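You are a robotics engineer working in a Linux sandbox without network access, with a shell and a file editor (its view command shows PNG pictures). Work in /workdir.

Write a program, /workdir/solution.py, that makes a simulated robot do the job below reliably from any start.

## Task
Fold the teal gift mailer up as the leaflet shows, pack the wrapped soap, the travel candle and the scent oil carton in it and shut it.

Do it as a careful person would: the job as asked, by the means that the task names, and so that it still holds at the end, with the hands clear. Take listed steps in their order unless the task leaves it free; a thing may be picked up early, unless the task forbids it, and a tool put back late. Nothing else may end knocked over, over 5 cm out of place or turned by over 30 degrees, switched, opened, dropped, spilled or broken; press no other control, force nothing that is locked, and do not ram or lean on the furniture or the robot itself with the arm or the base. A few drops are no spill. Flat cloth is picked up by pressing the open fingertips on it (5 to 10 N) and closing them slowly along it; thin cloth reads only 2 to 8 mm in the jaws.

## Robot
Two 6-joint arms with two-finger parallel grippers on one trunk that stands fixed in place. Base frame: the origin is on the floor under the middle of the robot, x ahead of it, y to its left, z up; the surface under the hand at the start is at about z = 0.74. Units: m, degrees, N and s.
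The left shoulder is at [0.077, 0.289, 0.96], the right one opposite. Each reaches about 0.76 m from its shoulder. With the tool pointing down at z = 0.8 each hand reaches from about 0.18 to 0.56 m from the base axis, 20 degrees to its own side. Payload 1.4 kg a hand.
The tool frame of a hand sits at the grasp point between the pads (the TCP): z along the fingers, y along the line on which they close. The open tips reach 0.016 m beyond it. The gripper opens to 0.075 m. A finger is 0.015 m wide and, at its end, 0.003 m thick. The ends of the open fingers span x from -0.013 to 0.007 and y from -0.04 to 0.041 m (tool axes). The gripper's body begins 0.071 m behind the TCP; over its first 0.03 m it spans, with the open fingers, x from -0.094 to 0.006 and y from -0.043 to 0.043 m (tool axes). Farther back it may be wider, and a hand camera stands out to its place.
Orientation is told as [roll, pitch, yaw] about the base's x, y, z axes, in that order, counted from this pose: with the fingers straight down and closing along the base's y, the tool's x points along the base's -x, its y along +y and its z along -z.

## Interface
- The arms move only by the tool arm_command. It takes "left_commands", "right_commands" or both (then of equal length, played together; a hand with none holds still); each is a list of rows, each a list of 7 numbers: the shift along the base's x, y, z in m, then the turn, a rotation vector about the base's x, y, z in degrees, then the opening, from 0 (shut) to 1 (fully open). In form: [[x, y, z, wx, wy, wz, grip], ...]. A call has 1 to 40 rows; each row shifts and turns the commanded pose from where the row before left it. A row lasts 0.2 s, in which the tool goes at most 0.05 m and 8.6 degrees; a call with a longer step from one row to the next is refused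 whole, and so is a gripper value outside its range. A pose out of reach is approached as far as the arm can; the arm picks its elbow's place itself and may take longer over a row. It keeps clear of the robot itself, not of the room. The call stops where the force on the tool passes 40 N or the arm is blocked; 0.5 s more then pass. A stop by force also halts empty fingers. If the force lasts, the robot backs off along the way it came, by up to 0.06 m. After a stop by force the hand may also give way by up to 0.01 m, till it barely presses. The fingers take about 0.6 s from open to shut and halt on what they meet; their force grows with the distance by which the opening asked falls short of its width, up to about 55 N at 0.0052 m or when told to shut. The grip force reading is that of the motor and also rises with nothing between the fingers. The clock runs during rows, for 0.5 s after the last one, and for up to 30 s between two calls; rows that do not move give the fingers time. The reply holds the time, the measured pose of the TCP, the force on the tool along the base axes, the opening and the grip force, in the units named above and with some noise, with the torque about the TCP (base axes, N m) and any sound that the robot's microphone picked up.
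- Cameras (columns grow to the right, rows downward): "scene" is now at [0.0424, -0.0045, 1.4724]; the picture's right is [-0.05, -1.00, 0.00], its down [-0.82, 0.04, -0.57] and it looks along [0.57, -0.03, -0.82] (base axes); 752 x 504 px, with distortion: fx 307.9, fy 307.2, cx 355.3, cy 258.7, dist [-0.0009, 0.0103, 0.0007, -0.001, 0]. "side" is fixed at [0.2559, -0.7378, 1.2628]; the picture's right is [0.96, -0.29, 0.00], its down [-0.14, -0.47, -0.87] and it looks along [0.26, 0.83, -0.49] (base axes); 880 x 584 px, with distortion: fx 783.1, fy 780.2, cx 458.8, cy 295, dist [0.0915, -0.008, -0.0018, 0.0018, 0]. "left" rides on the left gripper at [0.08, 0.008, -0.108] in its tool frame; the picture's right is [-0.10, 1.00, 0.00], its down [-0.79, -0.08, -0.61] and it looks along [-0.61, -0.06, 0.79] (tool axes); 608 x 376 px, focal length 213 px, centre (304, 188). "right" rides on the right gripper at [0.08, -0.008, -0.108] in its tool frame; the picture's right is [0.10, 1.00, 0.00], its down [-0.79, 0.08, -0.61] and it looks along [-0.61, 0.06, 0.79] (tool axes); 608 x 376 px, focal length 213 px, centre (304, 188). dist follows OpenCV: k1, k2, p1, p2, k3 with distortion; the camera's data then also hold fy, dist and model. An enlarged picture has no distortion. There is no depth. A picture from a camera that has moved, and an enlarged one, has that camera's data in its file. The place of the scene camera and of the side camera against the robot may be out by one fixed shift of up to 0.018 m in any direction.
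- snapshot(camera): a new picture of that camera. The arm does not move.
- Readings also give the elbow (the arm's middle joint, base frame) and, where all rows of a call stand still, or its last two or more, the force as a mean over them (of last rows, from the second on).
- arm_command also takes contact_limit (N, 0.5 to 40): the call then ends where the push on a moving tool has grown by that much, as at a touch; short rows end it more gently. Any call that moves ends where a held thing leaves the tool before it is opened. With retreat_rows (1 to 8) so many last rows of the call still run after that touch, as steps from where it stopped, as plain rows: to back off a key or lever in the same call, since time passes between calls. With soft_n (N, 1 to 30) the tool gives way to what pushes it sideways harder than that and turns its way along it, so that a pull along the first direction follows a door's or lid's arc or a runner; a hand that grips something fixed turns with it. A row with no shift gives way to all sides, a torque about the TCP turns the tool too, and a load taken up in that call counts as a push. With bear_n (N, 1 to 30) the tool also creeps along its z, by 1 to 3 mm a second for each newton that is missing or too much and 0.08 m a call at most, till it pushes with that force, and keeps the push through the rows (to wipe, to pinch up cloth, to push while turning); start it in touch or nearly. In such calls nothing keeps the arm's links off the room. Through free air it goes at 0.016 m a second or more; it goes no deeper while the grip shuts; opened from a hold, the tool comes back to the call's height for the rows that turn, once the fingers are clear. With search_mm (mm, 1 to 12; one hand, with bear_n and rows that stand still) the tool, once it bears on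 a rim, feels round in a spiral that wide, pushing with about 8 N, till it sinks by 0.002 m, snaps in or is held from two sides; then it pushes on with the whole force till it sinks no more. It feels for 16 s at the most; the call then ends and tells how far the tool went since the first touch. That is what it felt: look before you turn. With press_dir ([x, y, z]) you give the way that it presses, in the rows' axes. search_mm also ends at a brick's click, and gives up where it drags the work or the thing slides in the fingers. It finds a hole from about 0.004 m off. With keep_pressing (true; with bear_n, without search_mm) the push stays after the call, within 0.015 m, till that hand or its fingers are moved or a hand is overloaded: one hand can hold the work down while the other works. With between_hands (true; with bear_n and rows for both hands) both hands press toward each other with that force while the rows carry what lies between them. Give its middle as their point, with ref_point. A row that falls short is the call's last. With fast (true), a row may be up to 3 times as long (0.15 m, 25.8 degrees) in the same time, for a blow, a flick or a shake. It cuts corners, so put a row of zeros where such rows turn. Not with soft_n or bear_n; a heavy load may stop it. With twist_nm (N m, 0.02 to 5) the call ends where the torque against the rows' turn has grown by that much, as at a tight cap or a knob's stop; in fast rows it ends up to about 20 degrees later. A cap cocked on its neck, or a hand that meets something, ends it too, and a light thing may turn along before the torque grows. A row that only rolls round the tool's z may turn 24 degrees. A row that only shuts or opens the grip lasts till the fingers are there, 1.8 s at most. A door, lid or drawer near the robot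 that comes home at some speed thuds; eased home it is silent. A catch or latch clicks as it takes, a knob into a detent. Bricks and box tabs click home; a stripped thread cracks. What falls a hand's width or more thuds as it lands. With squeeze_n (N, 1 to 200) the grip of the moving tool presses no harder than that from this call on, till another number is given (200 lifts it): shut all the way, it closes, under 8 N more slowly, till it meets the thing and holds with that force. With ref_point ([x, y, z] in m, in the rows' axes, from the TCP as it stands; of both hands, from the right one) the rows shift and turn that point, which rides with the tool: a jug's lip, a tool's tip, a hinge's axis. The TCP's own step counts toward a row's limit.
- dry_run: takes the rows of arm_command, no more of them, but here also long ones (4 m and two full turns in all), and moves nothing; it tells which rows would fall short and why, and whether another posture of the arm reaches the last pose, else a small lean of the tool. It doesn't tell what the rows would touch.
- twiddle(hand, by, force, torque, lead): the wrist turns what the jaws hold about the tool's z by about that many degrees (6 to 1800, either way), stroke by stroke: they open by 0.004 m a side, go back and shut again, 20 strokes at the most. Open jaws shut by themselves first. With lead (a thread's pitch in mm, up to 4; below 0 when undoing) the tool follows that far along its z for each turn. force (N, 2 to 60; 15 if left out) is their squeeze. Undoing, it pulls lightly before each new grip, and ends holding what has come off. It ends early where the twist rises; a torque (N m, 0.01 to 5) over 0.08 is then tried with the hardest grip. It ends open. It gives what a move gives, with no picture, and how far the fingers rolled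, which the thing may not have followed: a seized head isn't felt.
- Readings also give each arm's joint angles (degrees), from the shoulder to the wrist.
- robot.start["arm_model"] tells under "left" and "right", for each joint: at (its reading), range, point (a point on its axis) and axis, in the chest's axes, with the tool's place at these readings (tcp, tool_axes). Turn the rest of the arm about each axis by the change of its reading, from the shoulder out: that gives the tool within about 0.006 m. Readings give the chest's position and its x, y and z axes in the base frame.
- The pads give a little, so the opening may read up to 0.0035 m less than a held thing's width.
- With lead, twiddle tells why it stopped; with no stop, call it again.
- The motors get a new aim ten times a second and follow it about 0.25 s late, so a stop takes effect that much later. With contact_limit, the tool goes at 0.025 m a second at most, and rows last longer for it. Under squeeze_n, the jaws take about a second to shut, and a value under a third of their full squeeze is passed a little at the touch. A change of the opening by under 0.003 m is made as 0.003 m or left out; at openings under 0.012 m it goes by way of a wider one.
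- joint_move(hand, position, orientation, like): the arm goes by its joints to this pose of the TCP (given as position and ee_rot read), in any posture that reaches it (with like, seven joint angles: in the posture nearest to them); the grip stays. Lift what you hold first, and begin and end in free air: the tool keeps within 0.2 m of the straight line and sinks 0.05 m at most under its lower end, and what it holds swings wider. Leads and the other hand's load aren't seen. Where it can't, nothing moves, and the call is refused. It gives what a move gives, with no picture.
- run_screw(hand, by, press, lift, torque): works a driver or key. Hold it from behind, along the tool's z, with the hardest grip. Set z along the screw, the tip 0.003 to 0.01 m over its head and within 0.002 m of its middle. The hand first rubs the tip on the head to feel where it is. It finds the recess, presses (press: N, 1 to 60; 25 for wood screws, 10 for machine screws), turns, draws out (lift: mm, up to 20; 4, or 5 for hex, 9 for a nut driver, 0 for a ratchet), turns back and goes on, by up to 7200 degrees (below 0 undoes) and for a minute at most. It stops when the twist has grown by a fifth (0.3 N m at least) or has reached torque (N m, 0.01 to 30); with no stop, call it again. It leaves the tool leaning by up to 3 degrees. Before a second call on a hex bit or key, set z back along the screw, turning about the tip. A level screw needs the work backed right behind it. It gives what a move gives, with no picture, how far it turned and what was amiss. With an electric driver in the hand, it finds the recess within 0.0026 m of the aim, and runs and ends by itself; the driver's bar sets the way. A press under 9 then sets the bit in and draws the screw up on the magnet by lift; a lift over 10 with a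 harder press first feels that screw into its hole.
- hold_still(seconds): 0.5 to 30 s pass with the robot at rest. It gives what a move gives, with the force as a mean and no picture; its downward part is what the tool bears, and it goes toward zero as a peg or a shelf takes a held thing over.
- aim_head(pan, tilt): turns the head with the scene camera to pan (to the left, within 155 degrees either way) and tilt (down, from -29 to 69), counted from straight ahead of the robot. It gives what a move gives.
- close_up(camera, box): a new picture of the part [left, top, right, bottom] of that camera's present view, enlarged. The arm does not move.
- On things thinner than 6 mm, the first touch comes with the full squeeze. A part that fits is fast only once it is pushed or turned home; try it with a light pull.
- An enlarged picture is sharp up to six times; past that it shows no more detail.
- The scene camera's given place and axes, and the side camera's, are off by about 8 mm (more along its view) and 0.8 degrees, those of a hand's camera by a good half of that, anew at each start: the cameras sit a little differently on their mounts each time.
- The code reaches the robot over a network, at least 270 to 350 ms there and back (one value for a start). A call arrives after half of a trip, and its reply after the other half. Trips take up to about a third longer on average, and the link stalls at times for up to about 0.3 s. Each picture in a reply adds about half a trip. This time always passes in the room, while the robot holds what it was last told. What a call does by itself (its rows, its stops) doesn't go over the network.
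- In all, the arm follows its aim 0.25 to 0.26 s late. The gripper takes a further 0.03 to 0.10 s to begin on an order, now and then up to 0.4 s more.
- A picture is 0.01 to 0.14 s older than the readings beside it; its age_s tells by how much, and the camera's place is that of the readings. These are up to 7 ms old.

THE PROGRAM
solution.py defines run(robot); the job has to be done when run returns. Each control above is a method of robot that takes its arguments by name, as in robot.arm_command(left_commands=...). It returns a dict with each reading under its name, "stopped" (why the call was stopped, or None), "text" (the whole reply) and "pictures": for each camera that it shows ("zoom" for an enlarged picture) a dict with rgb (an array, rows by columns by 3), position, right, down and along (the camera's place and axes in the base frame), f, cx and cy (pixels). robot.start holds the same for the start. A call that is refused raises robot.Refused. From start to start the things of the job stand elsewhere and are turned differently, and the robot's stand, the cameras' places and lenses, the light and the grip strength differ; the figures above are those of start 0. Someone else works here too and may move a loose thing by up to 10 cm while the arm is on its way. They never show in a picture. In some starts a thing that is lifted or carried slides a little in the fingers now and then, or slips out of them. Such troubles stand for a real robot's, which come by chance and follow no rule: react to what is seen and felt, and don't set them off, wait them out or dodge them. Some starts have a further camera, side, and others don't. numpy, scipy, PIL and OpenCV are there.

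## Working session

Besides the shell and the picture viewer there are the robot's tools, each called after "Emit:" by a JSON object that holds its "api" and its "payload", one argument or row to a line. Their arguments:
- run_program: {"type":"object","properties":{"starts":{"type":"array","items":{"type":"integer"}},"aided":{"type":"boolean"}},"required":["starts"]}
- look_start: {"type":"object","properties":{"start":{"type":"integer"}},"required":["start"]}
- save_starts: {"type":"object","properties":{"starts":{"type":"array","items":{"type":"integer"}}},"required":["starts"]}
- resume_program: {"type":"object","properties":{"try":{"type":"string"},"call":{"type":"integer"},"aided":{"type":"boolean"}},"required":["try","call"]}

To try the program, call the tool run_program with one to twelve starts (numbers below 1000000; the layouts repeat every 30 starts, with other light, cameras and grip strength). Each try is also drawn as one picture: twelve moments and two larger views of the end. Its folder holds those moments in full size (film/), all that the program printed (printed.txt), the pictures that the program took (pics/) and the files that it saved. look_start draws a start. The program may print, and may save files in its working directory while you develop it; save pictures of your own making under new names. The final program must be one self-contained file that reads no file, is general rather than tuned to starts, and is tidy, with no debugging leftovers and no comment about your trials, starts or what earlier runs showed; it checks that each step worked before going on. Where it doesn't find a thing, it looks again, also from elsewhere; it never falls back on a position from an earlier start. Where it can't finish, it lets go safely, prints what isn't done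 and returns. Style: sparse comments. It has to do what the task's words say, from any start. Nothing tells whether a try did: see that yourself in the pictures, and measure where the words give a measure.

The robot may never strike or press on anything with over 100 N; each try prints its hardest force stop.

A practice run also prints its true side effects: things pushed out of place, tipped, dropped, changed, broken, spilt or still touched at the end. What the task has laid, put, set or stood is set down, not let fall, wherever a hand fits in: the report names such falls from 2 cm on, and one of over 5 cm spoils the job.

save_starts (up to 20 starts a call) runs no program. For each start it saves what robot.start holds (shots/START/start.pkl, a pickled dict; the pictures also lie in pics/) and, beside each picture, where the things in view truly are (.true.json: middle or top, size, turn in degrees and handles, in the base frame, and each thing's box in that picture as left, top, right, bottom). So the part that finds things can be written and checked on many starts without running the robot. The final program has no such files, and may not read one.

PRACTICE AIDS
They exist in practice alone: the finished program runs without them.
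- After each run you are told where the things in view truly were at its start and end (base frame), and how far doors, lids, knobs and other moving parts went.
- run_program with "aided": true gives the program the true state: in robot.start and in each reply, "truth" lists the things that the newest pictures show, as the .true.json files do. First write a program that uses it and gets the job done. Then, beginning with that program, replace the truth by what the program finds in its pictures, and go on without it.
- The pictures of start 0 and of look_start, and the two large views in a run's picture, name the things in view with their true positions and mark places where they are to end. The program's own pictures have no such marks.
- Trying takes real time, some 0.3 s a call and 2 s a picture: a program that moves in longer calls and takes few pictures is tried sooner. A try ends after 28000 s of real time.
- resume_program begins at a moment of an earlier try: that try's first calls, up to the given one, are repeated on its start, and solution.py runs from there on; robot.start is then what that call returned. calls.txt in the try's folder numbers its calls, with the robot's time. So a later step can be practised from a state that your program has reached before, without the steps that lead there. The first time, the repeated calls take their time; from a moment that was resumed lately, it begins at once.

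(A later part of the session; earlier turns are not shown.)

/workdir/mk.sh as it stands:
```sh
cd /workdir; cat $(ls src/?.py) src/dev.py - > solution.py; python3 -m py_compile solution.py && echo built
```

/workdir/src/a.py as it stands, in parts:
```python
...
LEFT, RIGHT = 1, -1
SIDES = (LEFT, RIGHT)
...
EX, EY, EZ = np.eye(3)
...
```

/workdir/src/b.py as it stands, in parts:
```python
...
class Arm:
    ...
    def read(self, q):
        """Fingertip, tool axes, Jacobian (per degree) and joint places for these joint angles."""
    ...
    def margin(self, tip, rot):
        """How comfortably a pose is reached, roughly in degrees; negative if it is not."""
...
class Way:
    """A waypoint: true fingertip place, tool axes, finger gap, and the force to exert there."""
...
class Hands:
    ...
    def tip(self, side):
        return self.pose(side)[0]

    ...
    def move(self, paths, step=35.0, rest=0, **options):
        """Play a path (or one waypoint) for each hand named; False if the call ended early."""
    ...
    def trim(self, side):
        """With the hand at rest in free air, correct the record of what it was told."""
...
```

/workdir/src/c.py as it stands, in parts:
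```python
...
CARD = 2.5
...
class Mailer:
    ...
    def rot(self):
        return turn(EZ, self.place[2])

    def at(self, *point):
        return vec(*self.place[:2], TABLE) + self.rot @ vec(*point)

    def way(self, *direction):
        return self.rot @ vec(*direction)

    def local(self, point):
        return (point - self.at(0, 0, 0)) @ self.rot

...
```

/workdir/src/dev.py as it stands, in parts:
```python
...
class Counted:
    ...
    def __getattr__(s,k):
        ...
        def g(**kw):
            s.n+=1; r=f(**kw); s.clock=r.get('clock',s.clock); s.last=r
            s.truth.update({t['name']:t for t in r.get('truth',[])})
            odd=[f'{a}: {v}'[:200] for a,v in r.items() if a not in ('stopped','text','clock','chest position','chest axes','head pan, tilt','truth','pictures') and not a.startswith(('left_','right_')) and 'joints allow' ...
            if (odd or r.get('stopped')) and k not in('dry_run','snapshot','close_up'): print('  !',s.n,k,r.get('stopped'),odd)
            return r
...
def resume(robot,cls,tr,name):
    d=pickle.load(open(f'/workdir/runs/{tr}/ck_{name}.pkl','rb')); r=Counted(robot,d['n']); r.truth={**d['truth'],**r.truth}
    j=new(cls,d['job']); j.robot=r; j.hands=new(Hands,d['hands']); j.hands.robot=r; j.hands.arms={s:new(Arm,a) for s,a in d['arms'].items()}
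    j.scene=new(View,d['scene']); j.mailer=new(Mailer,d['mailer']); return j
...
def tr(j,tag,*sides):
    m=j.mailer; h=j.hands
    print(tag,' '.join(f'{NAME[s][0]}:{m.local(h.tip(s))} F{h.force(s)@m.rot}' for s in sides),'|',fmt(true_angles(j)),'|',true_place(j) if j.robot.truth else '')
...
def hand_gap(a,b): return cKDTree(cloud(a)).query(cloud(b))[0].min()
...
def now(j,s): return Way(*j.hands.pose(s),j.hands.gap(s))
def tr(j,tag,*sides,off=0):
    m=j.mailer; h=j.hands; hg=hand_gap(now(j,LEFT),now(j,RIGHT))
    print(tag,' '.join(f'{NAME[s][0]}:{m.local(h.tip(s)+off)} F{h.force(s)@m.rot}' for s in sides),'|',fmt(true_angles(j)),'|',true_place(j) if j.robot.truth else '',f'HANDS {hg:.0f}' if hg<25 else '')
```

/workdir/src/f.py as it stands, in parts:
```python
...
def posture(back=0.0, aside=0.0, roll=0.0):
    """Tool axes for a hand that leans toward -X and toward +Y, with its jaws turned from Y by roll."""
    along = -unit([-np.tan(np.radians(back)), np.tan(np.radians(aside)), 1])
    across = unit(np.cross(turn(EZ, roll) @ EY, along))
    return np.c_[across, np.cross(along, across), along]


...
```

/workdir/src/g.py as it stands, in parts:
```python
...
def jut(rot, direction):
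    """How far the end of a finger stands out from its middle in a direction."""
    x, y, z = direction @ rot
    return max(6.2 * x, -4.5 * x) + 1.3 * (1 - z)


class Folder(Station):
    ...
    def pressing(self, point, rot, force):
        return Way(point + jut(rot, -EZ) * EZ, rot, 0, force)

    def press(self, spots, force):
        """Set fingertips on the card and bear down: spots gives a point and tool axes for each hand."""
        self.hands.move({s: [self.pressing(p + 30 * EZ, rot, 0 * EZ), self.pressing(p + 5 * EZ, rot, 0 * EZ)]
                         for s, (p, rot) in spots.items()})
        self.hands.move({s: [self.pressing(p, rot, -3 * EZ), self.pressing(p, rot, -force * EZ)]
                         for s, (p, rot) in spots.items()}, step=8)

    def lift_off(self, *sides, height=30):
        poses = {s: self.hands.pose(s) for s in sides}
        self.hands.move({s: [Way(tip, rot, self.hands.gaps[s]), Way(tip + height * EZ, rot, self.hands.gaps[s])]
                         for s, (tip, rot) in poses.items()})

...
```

```bash
cd /workdir; grep -v "stops so far: 1, the hardest at 40 N'\]$" runs/020_start0/printed.txt | head -45; grep -m2 '!' runs/020_start0/printed.txt
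```

```text
hold r:[ 11.8 -20.2  -2. ] F[  0.5   1.2 -24.6] |  | [399. 169.   6.] 
--- 10 0 -90 0 4 2 margin 24 -109.774257369033
land l:[-5.2 35.5 -0.1] F[ 0.7  0.4 -4.1] |  | [399. 169.   6.] 
  ! 46 arm_command None ['left hand out of reach, approached as far as the arm can: row 1 (row 1: the arm would meet the other arm; short by 0.003 m and 1.0 degrees)']
push l:[-5.2 35.5 -0.1] F[0. 0. 0.] |  | [399. 169.   6.] 
unload l:[-0.5 33.2  0.6] F[ 4.1  0.6 -1.2] |  | [399. 169.   6.] 
up2 l:[-0.2 34.   2. ] F[3.6 0.4 1. ] |  | [399. 169.   6.] 
up6 l:[ 2.5 33.8  8.1] F[3.7 0.3 0. ] |  | [399. 169.   6.] 
--- 10 15 -100 0 4 2 margin 18 -110.8302015737472
  ! 51 arm_command stopped in row 6 (left hand): the force on the tool passed its limit at 40 N (the readings are from after the stop); the commanded pose is now the measured one ['stops so far: 1, the hardest at 40 N', 'stopped in row 6 (left hand): the force on the tool passed its limit at 40 N (the readings are from after the stop); the commanded pose is now the measured one']
land l:[-20.1  46.7  -0.8] F[  8.2  -1.6 -25.6] |  | [400. 169.   6.] 
push l:[-19.4  46.3   0.1] F[ 10.   -2.  -21.3] |  | [400. 169.   6.] 
unload l:[-18.5  46.3   0.7] F[ 10.4  -2.3 -18.5] |  | [400. 169.   6.] 
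up2 l:[-18.4  46.2   0.9] F[  9.3  -1.9 -12.5] |  | [400. 169.   6.] 
up6 l:[28.8 24.1 18.6] F[ 1.4 -0.  -0.2] |  | [400. 169.   6.] 
--- 10 15 -80 0 4 2 margin 21 -110.53131604371313
land l:[-6.1 38.7  0.5] F[ 2.  -0.6 -8.7] |  | [400. 169.   6.] 
push l:[-4.4 39.8  0.6] F[ 5.4 -0.9 -8.5] |  | [400. 169.   6.] 
unload l:[ 9.9 33.5  3.9] F[ 3.1 -0.1 -1.6] |  | [404. 170.   5.] HANDS 16
up2 l:[28.3 26.5 12.1] F[0.7 0.1 0.5] |  | [404. 170.   5.] HANDS 5
up6 l:[31.5 24.8 18.1] F[0.5 0.1 0.5] |  | [404. 170.   5.] HANDS 5
--- 20 15 -80 0 4 2 margin 12 -110.31152975651236
land l:[-6.4 38.9  0.7] F[  5.7  -1.3 -15.9] |  | [404. 170.   5.] 
push l:[-4.7 40.1  1. ] F[  8.   -1.4 -13.7] |  | [404. 170.   5.] 
unload l:[-3.7 40.3  1.7] F[  8.9  -1.7 -12.2] |  | [404. 170.   5.] 
up2 l:[22.6 26.4 13.7] F[ 2.1 -0.2 -1. ] |  | [404. 170.   5.] HANDS 22
up6 l:[28.1 23.  21.4] F[ 1.3  0.1 -0.6] |  | [404. 170.   5.] HANDS 21
--- 10 15 -80 40 4 2 margin 24 -110.53131604371313
land l:[-7.  37.4 -0.3] F[ 1.9 -0.2 -6.9] |  | [404. 170.   5.] HANDS 6
push l:[-5.2 38.4  0. ] F[ 5.3 -0.3 -6.9] |  | [404. 170.   5.] HANDS 4
unload l:[12.8 35.3  3.6] F[ 2.1 -0.3  0.6] |  | [407. 170.   4.] HANDS 2
up2 l:[13.1 35.3  4.5] F[ 1.5 -0.2  3.8] |  | [407. 170.   4.] HANDS 3
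up6 l:[12.9 38.4  7.2] F[ 0.8 -0.7  6.5] |  | [407. 170.   4.] HANDS 2
--- 20 15 -80 40 4 2 margin 16 -110.31152975651236
land l:[-6.7 38.3 -0.1] F[  4.2  -0.9 -11.6] |  | [407. 170.   4.] HANDS 17
push l:[-4.6 39.9  0.5] F[ 6.9 -0.8 -9.9] |  | [407. 170.   4.] HANDS 16
unload l:[24.1 29.1 12.2] F[1.  0.2 0.2] |  | [407. 170.   4.] HANDS 1
up2 l:[25.  28.9 14.2] F[0.1 0.4 2.6] |  | [407. 170.   4.] HANDS 2
up6 l:[25.2 28.7 18.4] F[-0.   0.3  3.3] |  | [407. 170.   4.] HANDS 2
--- 10 15 -80 0 6 2 margin 21 -110.53131604371313
land l:[-6.6 38.7  0.2] F[ 2.  -0.6 -8.1] |  | [407. 170.   4.] 
push l:[33.5 27.8 11. ] F[ 1.2 -0.1 -1.4] |  | [407. 170.   4.] HANDS 4
unload l:[43.9 22.7 16.4] F[ 1.  -0.1 -0.3] |  | [407. 170.   4.] HANDS 3
up2 l:[45.7 21.5 20.1] F[ 1.2 -0.3 -0.9] |  | [407. 170.   4.] HANDS 2
up6 l:[47.9 20.7 25.4] F[ 0.9 -0.1  0. ] |  | [407. 170.   4.] HANDS 2
  ! 46 arm_command None ['left hand out of reach, approached as far as the arm can: row 1 (row 1: the arm would meet the other arm; short by 0.003 m and 1.0 degrees)']
  ! 51 arm_command stopped in row 6 (left hand): the force on the tool passed its limit at 40 N (the readings are from after the stop); the commanded pose is now the measured one ['stops so far: 1, the hardest at 40 N', 'stopped in row 6 (left hand): the force on the tool passed its limit at 40 N (the readings are from after the stop); the commanded pose is now the measured one']
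```

View /workdir/runs/020_start0/film.png

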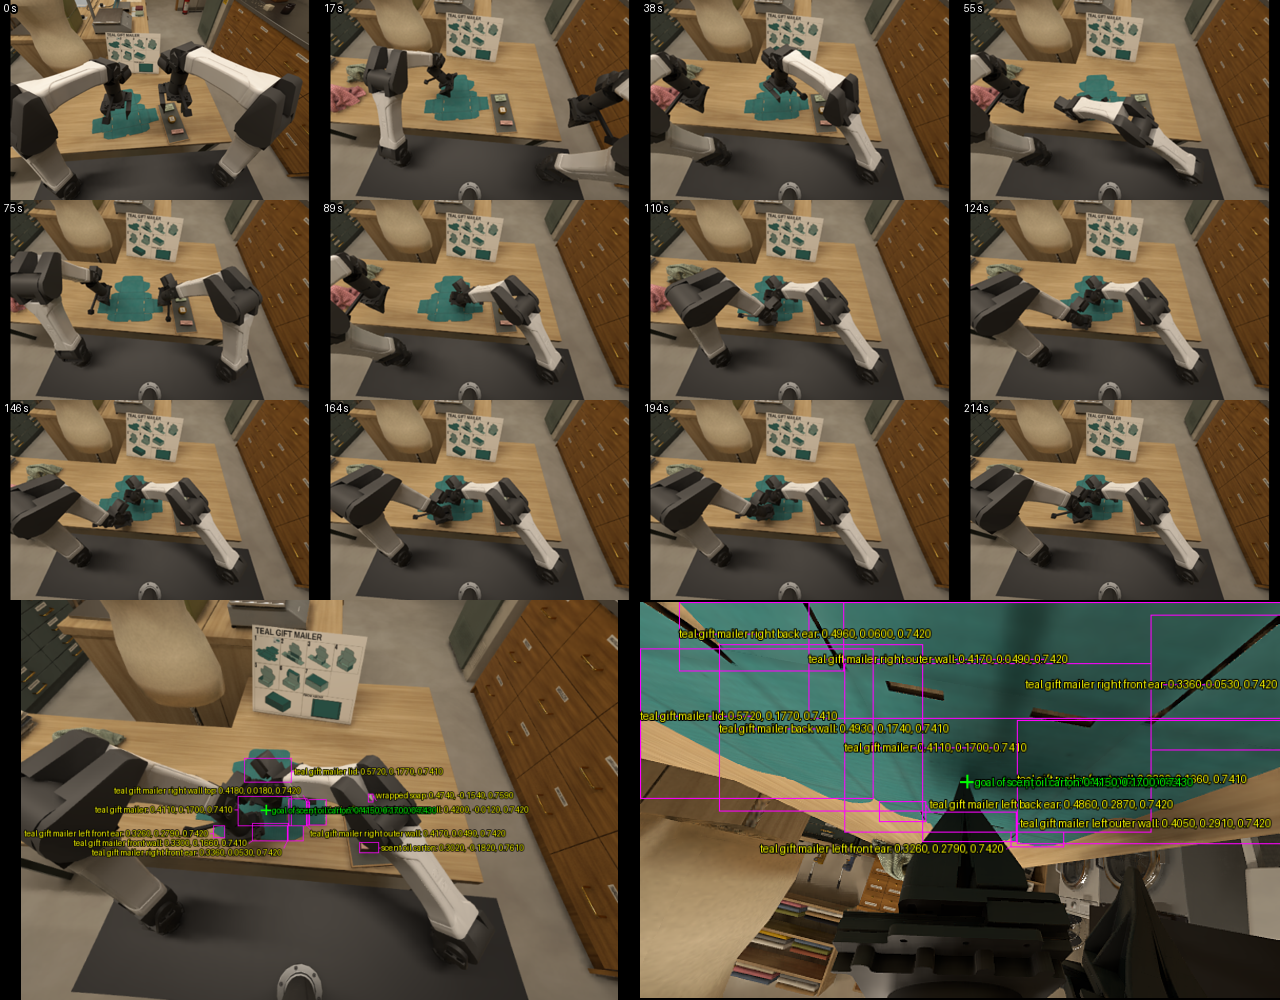

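```bash
cd /workdir
python3 - <<'E'
s=open('src/dev.py').read()
s=s.replace("and 'joints allow' not in a]","and 'joints allow' not in a and 'stops so far' not in a and not a.startswith('stopped')]")
s=s.replace("h=j.hands; hg=hand_gap(now(j,LEFT),now(j,RIGHT))","h=j.hands; hg=hand_gap(*[Way(*h.told[s],h.gaps[s]) for s in SIDES])").replace("if hg<25","if hg<45")
open('src/dev.py','w').write(s)
s=open('src/g.py').read()
s=s.replace("[self.pressing(p, rot, -3 * EZ), self.pressing(p, rot, -force * EZ)]","[self.pressing(p - 2 * EZ, rot, 0 * EZ), self.pressing(p - 2 * EZ, rot, 0 * EZ),\n                             self.pressing(p, rot, -force * EZ)]")
open('src/g.py','w').write(s)
E
sh mk.sh <<'E'
def run(robot):
    j=resume(robot,Folder,'019_start0','held'); h=j.hands; m=j.mailer
    j.lift_off(RIGHT); j.press({RIGHT:(m.at(25,-45,CARD),m.rot@posture(5,-40,90))},24); tr(j,'hold',RIGHT)
    for (b,a,r,gap,F,st) in ((10,20,-100,0,3,2),(10,20,-80,0,3,2),(20,20,-80,0,3,2),(10,20,-80,30,3,2),(20,20,-80,30,3,2),(0,20,-80,0,3,2)):
        R=m.rot@posture(b,a,r); low=np.sign(-R[2,1])*R[:,1]*(gap/2+1)*(gap>0)
        X=-108.7-jut(R,m.way(1,0,0))
        W=lambda x,z,f:Way(m.at(X+x,60,z)+jut(R,-EZ)*EZ-low,R,gap,m.way(*f)); off=low-jut(R,-EZ)*EZ-m.way(X,0,0)
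        print('---',b,a,r,gap,F,st,'margin',round(h.arms[LEFT].margin(W(0,0,(0,0,0)).tip,R)),X)
        h.move({LEFT:[W(-2,25,(0,0,0)),W(-2,4,(0,0,0))]},rest=2); e=m.local(h.tip(LEFT)+off)[0]+2
        h.move({LEFT:W(-2-e,-2,(0,0,0))},step=3,rest=1); tr(j,'land',LEFT,off=off)
        if not h.move({LEFT:W(-1,0,(F,0,-2))},step=3,rest=1): break
        tr(j,'push',LEFT,off=off)
        h.move({LEFT:W(0,0,(F,0,0))},step=st,rest=1); tr(j,'unload',LEFT,off=off)
        h.move({LEFT:W(0,2,(F,0,1))},step=st); tr(j,'up2',LEFT,off=off)
        h.move({LEFT:W(0,6,(F,0,2))},step=st); tr(j,'up6',LEFT,off=off)
        h.move({LEFT:W(-12,25,(0,0,0))})
E
```

```text
built
```

Emit:
{"api": "resume_program", "payload": {
  "try": "019_start0",
  "call": 40,
  "aided": true
}}

```text
start 0: the program ran to its end; ended at 178 s after 45 calls; force stops 0; side effects: gift mailer is still touched; picture: runs/021_start0/film.png
truly, at the start (base frame, m): teal gift mailer middle [0.413, 0.13, 0.741], turned -81.0 degrees; wrapped soap middle [0.474, -0.154, 0.759], turned 101.0 degrees; teal gift mailer inside top [0.417, 0.131, 0.743], turned -81.0 degrees; travel candle middle [0.385, -0.163, 0.761], turned 98.0 degrees; scent oil carton middle [0.302, -0.182, 0.761], turned 93.0 degrees; teal gift mailer front wall middle [0.332, 0.117, 0.741], turned to 0.0 degrees (shut 90.0, open 0.0); teal gift mailer left front ear middle [0.316, 0.23, 0.741], turned to -0.0 degrees (shut 90.0, open 0.0); teal gift mailer right front ear middle [0.351, 0.005, 0.741], turned to -0.0 degrees (shut 90.0, open 0.0); teal gift mailer left outer wall middle [0.394, 0.249, 0.741], turned to -0.0 degrees (shut 90.0, open 0.0); teal gift mailer right outer wall middle [0.431, 0.01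, 0.741], turned to -0.0 degrees (shut 90.0, open 0.0); teal gift mailer left wall top middle [0.389, 0.28, 0.741], turned to 0.0 degrees (shut 90.0, open 0.0); gift goods board middle [0.385, -0.167, 0.744], turned 98.0 degrees; teal gift mailer back wall middle [0.493, 0.143, 0.741], turned to -0.0 degrees (shut 90.0, open 0.0); teal gift mailer right wall top middle [0.436, -0.02, 0.741], turned to 0.0 degrees (shut 90.0, open 0.0); teal gift mailer left inner wall middle [0.385, 0.31, 0.741], turned to 0.0 degrees (shut 90.0, open 0.0); teal gift mailer left back ear middle [0.474, 0.254, 0.741], turned to 0.0 degrees (shut 90.0, open 0.0)
truly, at the end (base frame, m): teal gift mailer middle [0.399, 0.168, 0.741], turned -84.0 degrees; wrapped soap middle [0.474, -0.154, 0.759], turned 101.0 degrees; teal gift mailer inside top [0.403, 0.168, 0.743], turned -84.0 degrees; travel candle middle [0.385, -0.163, 0.761], turned 98.0 degrees; scent oil carton middle [0.302, -0.182, 0.761], turned 93.0 degrees; teal gift mailer right outer wall middle [0.411, 0.047, 0.742], turned to 0.0 degrees (shut 90.0, open 0.0); teal gift mailer left front ear middle [0.307, 0.272, 0.742], turned to 0.0 degrees (shut 90.0, open 0.0); teal gift mailer right back ear middle [0.49, 0.063, 0.742], turned to 0.0 degrees (shut 90.0, open 0.0); teal gift mailer back wall middle [0.48, 0.176, 0.741], turned to 0.0 degrees (shut 90.0, open 0.0); teal gift mailer front wall middle [0.318, 0.159, 0.742], turned to -0.0 degrees (shut 90.0, open 0.0); teal gift mailer right wall top middle [0.414, 0.016, 0.742], turned to -0.1 degrees (shut 90.0, open 0.0); teal gift mailer right front ear middle [0.331, 0.046, 0.742], turned to 0.0 degrees (shut 90.0, open 0.0); teal gift mailer right inner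 wall middle [0.417, -0.014, 0.742], turned to 0.1 degrees (shut 90.0, open 0.0); teal gift mailer left outer wall middle [0.386, 0.288, 0.742], turned to 0.0 degrees (shut 90.0, open 0.0); teal gift mailer right lid wing middle [0.571, 0.083, 0.742], turned to 0.0 degrees (shut 90.0, open 0.0); teal gift mailer lid middle [0.559, 0.184, 0.742], turned to -0.0 degrees (shut 90.0, open 0.0)
truly, parts that move: teal gift mailer front wall turns from 90 (shut) to 0 (open) degrees: 0 at the start, 0 to 0 on the way, -0 at the end; teal gift mailer left front ear turns from 90 (shut) to 0 (open) degrees: -0 at the start, -0 to -0 on the way, 0 at the end; teal gift mailer right front ear turns from 90 (shut) to 0 (open) degrees: -0 at the start, -0 to -0 on the way, 0 at the end; teal gift mailer left outer wall turns from 90 (shut) to 0 (open) degrees: -0 at the start, -0 to -0 on the way, 0 at the end; teal gift mailer right outer wall turns from 90 (shut) to 0 (open) degrees: -0 at the start, -0 to -0 on the way, 0 at the end; teal gift mailer left wall top turns from 90 (shut) to 0 (open) degrees: 0 at the start, 0 to 0.1 on the way, 0.1 at the end; teal gift mailer back wall turns from 90 (shut) to 0 (open) degrees: -0 at the start, -0 to -0 on the way, 0 at the end; teal gift mailer right wall top turns from 90 (shut) to 0 (open) degrees: 0 at the start, -0.1 to 0 on the way, -0.1 at the end
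hold r:[ 18.5 -52.8   0.2] F[  0.4   1.2 -24. ] |  | [398. 167.   6.] 
--- 10 20 -100 0 3 2 margin 13 -110.81054533012895
land l:[-0.7 58.9  2.8] F[  3.8  -2.5 -14.2] |  | [398. 167.   6.] 
push l:[ 0.9 60.4  2.9] F[  5.3  -2.  -11.2] |  | [398. 167.   6.] 
unload l:[ 1.7 60.7  3.2] F[  5.9  -2.2 -10.8] |  | [398. 167.   6.] 
up2 l:[17.9 53.1  9.7] F[ 1.8 -0.2 -1.5] |  | [398. 167.   6.] 
up6 l:[30.  49.5 19. ] F[ 0.4 -0.1 -0.3] |  | [398. 167.   6.] 
--- 10 20 -80 0 3 2 margin 16 -110.51573831324117
land l:[-3.1 58.4  0.7] F[ 1.7 -1.3 -7.1] |  | [398. 167.   6.] 
push l:[ 1.4 59.7  1.2] F[ 3.  -0.5 -3.6] |  | [398. 167.   6.] 
unload l:[ 2.2 57.8  1.7] F[ 3.3 -0.3 -2.3] |  | [398. 167.   6.] 
up2 l:[ 3.2 57.3  3.7] F[ 3.2 -0.1 -0.5] |  | [398. 167.   6.] 
up6 l:[29.4 50.3 18. ] F[ 1.  -0.3 -1.9] |  | [398. 167.   6.] 
--- 20 20 -80 0 3 2 margin 7 -110.29932887204406
land l:[-2.1 59.1  1.2] F[  6.8  -3.  -17.7] |  | [398. 167.   6.] 
push l:[ 2.2 60.   2.3] F[ 5.4 -1.5 -8.8] |  | [398. 167.   6.] 
unload l:[ 2.4 57.4  2.4] F[ 5.4 -1.3 -7.2] |  | [398. 167.   6.] 
up2 l:[22.3 50.8 14.2] F[ 3.8 -1.1 -5.8] |  | [398. 168.   6.] 
up6 l:[28.5 50.4 22. ] F[ 3.7 -1.4 -6.3] |  | [398. 168.   6.] 
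--- 10 20 -80 30 3 2 margin 19 -110.51573831324117
land l:[-3.  58.6  1. ] F[ 1.9 -1.3 -7.7] |  | [398. 168.   6.] 
push l:[ 2.7 58.7  1.6] F[ 3.3 -0.4 -3.7] |  | [399. 168.   6.] 
unload l:[ 3.5 58.5  2.1] F[ 3.5 -0.4 -2.8] |  | [399. 168.   6.] 
up2 l:[16.6 54.1  8.2] F[ 1.9  0.1 -0.6] |  | [399. 168.   6.] 
up6 l:[29.4 51.3 17.3] F[0.4 0.2 0.2] |  | [399. 168.   6.] 
--- 20 20 -80 30 3 2 margin 10 -110.29932887204406
land l:[-2.3 59.5  1. ] F[  6.   -2.6 -15. ] |  | [399. 168.   6.] 
push l:[ 2.6 60.   1.7] F[ 3.7 -0.8 -4.2] |  | [399. 168.   6.] 
unload l:[ 3.  57.7  2.1] F[ 4.2 -0.7 -3.6] |  | [399. 168.   6.] 
up2 l:[20.1 51.8 12.3] F[ 2.3 -0.4 -2. ] |  | [399. 168.   6.] 
up6 l:[30.  50.4 21.2] F[-0.1 -0.3  0.5] |  | [399. 168.   6.] 
--- 0 20 -80 0 3 2 margin 25 -110.73559007399983
land l:[-2.5 57.9  0.7] F[ 0.4 -0.7 -4.1] |  | [399. 168.   6.] 
push l:[ 1.6 57.9  0.6] F[ 2.8  0.  -1.9] |  | [399. 168.   6.] 
unload l:[ 2.  57.8  1. ] F[ 3.  -0.1 -0.7] |  | [399. 168.   6.] 
up2 l:[ 3.  57.2  3.9] F[ 3.2 -0.2 -1.1] |  | [399. 168.   6.] 
up6 l:[27.8 50.8 13.4] F[ 0.5  0.1 -0.1] |  | [399. 168.   6.]
```

```bash
cd /workdir; ls; cat mk.sh; wc -l src/*.py; cat src/a.py src/b.py
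```

```text
__pycache__
an1.py
arm1.py
arm2.py
arm3.py
cam.py
camfit.pkl
geo1.py
geo2.py
geo3.py
last.sh
mk.sh
mont.py
pics
runs
shots
solution.py
src
start0
t_cal.py
tips1.py
tl.py
top.py
cd /workdir; cat $(ls src/?.py) src/dev.py - > solution.py; python3 -m py_compile solution.py && echo built
   57 src/a.py
  163 src/b.py
   77 src/base0.py
  106 src/c.py
  183 src/d.py
   65 src/dev.py
   70 src/e.py
  106 src/f.py
   46 src/g.py
   46 src/kin0.py
  919 total
"""Fold the gift mailer, pack the three goods and shut it.

Lengths are in mm, angles in degrees, forces in N. The mailer's own frame has its origin on
the table under the middle of the base, X toward the lid and Y to the left.
"""
import cv2
import numpy as np
from scipy.ndimage import map_coordinates
from scipy.spatial.transform import Rotation

TABLE = 740.0
LEFT, RIGHT = 1, -1
SIDES = (LEFT, RIGHT)
NAME = {LEFT: 'left', RIGHT: 'right'}
EX, EY, EZ = np.eye(3)
DOWN = np.diag([-1.0, 1.0, -1.0])


class GiveUp(Exception):
    """The job cannot be carried on."""


def vec(*values):
    return np.array(values, float)


def sin(angle):
    return np.sin(np.radians(angle))


def cos(angle):
    return np.cos(np.radians(angle))


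def unit(v):
    return np.asarray(v, float) / np.linalg.norm(v)


def wrap(angle, period=360):
    return (angle + period / 2) % period - period / 2


def turn(axis, angle):
    """Rotation matrix about a unit axis."""
    x, y, z = axis
    k = np.array([[0, -z, y], [z, 0, -x], [-y, x, 0]])
    return np.eye(3) + sin(angle) * k + (1 - cos(angle)) * k @ k


def from_rotvec(v):
    return Rotation.from_rotvec(v, degrees=True).as_matrix()


def to_rotvec(rot):
    return Rotation.from_matrix(rot).as_rotvec(degrees=True)


# ---------------------------------------------------------------- arms

JOINTS = [0, 1, 3, 4, 5, 6]
STIFFNESS = np.radians([80e3, 80e3, 80e3, 10e3, 10e3, 10e3])  # N mm per degree
FRICTION = vec(400, 600, 600, 80, 80, 80)  # N mm
TIP = vec(-2.5, 0, 16)  # middle of the fingers' end, in the tool frame
FULL_GAP = 75.0


class Arm:
    """Kinematics of one arm: as the motors read it, and as it truly stands."""

    def __init__(self, start, side):
        model = start['arm_model'][NAME[side]]
        chest = np.array(start['chest position'])
        self.side = side
        self.zero = np.array(model['at'])[JOINTS]
        self.range = np.array(model['range'])[JOINTS]
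        self.points = 1e3 * (np.array(model['point'])[JOINTS] + chest)
        self.axes = [unit(a) for a in np.array(model['axis'])[JOINTS]]
        self.tcp = 1e3 * (np.array(model['tcp']) + chest)
        self.tool = Rotation.from_matrix(np.array(model['tool_axes']).T).as_matrix()
        self.offsets, self.shift = np.zeros(6), np.zeros(3)
        self.lens_turn, self.lens_shift = np.zeros(3), np.zeros(3)

    def read(self, q):
        """Fingertip, tool axes, Jacobian (per degree) and joint places for these joint angles."""
        rot, move, axes, points = np.eye(3), np.zeros(3), [], []
        for axis, point, angle in zip(self.axes, self.points, q - self.zero):
            axes.append(rot @ axis)
            points.append(rot @ point + move)
            step = turn(axis, angle)
            move = move + rot @ (point - step @ point)
            rot = rot @ step
        axes, points = np.array(axes), np.array(points)
        tip = rot @ (self.tcp + self.tool @ TIP) + move
        jacobian = np.vstack([np.radians(np.cross(axes, tip - points).T), axes.T])
        return tip, rot @ self.tool, jacobian, points

    def true(self, q):
        tip, rot, jacobian, points = self.read(q + self.offsets)
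        return tip + self.shift, rot, jacobian, points + self.shift

    def solve(self, model, tip, rot, q):
        """Joint angles at which the model comes nearest to a pose, and by how much it misses."""
        q, scale = np.array(q, float), vec(1, 1, 1, 4, 4, 4)
        for _ in range(30):
            at, axes, jacobian, _ = model(q)
            error = scale * np.r_[tip - at, to_rotvec(rot @ axes.T)]
            if abs(error).max() < 0.01:
                break
            jacobian = scale[:, None] * jacobian
            step = np.linalg.solve(jacobian.T @ jacobian + 1e-3 * np.eye(6), jacobian.T @ error)
            q = np.clip(q + step * min(1, 25 / abs(step).max()), *self.range.T)
        return q, abs(error).max()

    def guess(self, tip):
        out = tip - self.points[0]
        swing = -self.side * np.degrees(np.arctan2(out[1], out[0]))
        return vec(swing, 35, 90, 40, 90, swing)

    def margin(self, tip, rot):
        """How comfortably a pose is reached, roughly in degrees; negative if it is not."""
        q, miss = self.solve(self.true, tip, rot, self.guess(tip))
        if miss > 0.5:
            return -miss / 5
        points = self.true(q)[3]
        upper, lower = points[2] - points[1], points[3] - points[2]
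        bend = np.degrees(np.arccos(unit(upper) @ unit(lower)))
        body = [tip + rot @ p for p in ([105, 0, -140], [-42, 0, -110], [-42, 0, -210])] + [points[3]]
        slab = min(max(p[0] - 167, p[2] - 893) - r for p, r in zip(body, (25, 65, 40, 45)))
        pole = min(np.hypot(*p[:2]) for p in body) - 130
        return min((q - self.range[:, 0]).min(), (self.range[:, 1] - q).min(), bend - 15, slab / 2, pole / 2)


class Way:
    """A waypoint: true fingertip place, tool axes, finger gap, and the force to exert there."""

    def __init__(self, tip, rot, gap=0.0, force=(0, 0, 0)):
        self.tip, self.rot, self.gap = np.array(tip, float), rot, gap
        self.force = np.array(force, float)


class Hands:
    """Moves both hands by true poses, and keeps track of what the robot was told."""

    def __init__(self, robot):
        self.robot = robot
        self.state = dict(robot.start)
        self.arms = {s: Arm(robot.start, s) for s in SIDES}
        self.told = {s: self.reading(s) for s in SIDES}
        self.gaps = {s: self.gap(s) for s in SIDES}
        self.trims = {s: 1 for s in SIDES}

    def note(self, reply):
        self.state.update(reply)
        return reply

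    def reading(self, side):
        rot = Rotation.from_euler('xyz', self.state[NAME[side] + '_ee_rot'], degrees=True).as_matrix() @ DOWN
        return 1e3 * np.array(self.state[NAME[side] + '_position']) + rot @ TIP, rot

    def gap(self, side):
        return min(FULL_GAP, 1e3 * self.state[NAME[side] + '_finger_gap'])

    def joints(self, side):
        arm = self.arms[side]
        return arm.solve(arm.read, *self.reading(side), np.array(self.state[NAME[side] + '_joint angles'])[JOINTS])[0]

    def pose(self, side):
        return self.arms[side].true(self.joints(side))[:2]

    def tip(self, side):
        return self.pose(side)[0]

    def force(self, side):
        """What the fingertip exerts, from how far the soft joints lag behind their aim."""
        arm, q = self.arms[side], self.joints(side)
        torque = STIFFNESS * (arm.solve(arm.read, *self.told[side], q)[0] - q)
        lever = np.degrees(arm.true(q)[2][:3].T)
        return np.linalg.lstsq(lever / FRICTION[:, None], torque / FRICTION, rcond=None)[0]

    def aim(self, side, way):
        """The pose to command so that the hand stands at the waypoint and exerts its force."""
        arm = self.arms[side]
        q = arm.solve(arm.true, way.tip, way.rot, arm.guess(way.tip))[0]
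        q = q + np.degrees(arm.true(q)[2][:3].T) @ way.force / STIFFNESS
        return arm.read(q)[:2]

    def move(self, paths, step=35.0, rest=0, **options):
        """Play a path (or one waypoint) for each hand named; False if the call ended early."""
        paths = {s: p if isinstance(p, list) else [p] for s, p in paths.items()}
        rows = {s: [] for s in paths}
        for i in range(max(map(len, paths.values()))):
            moves, count = {}, 1
            for s, path in paths.items():
                way = path[min(i, len(path) - 1)]
                (tip, rot), (tip0, rot0) = self.aim(s, way), self.told[s]
                shift, spin = tip - rot @ TIP - tip0 + rot0 @ TIP, to_rotvec(rot @ rot0.T)
                count = max(count, int(np.ceil(max(np.linalg.norm(shift) / step, np.linalg.norm(spin) / 8))))
                moves[s], self.told[s], self.gaps[s] = np.r_[shift / 1e3, spin], (tip, rot), way.gap
            for s in paths:
                rows[s] += [[*(moves[s] / count).tolist(), float(self.gaps[s] / FULL_GAP)]] * count
        for s in paths:
            rows[s] += [[0.0] * 6 + [float(self.gaps[s] / FULL_GAP)]] * rest
        for i in range(0, len(next(iter(rows.values()))), 40):
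            reply = self.note(self.robot.arm_command(
                **{NAME[s] + '_commands': rows[s][i:i + 40] for s in paths}, **options))
            if reply['stopped'] or any('out of reach' in key for key in reply):
                for s in paths:
                    self.told[s], self.trims[s] = self.reading(s), 0
                return False
        return True

    def trim(self, side):
        """With the hand at rest in free air, correct the record of what it was told."""
        (tip, rot), (told_tip, told_rot) = self.reading(side), self.told[side]
        self.trims[side] += 1
        share = max(1 / self.trims[side], 0.1)
        self.told[side] = (told_tip + share * (tip - told_tip),
                           from_rotvec(share * to_rotvec(rot @ told_rot.T)) @ told_rot)
```

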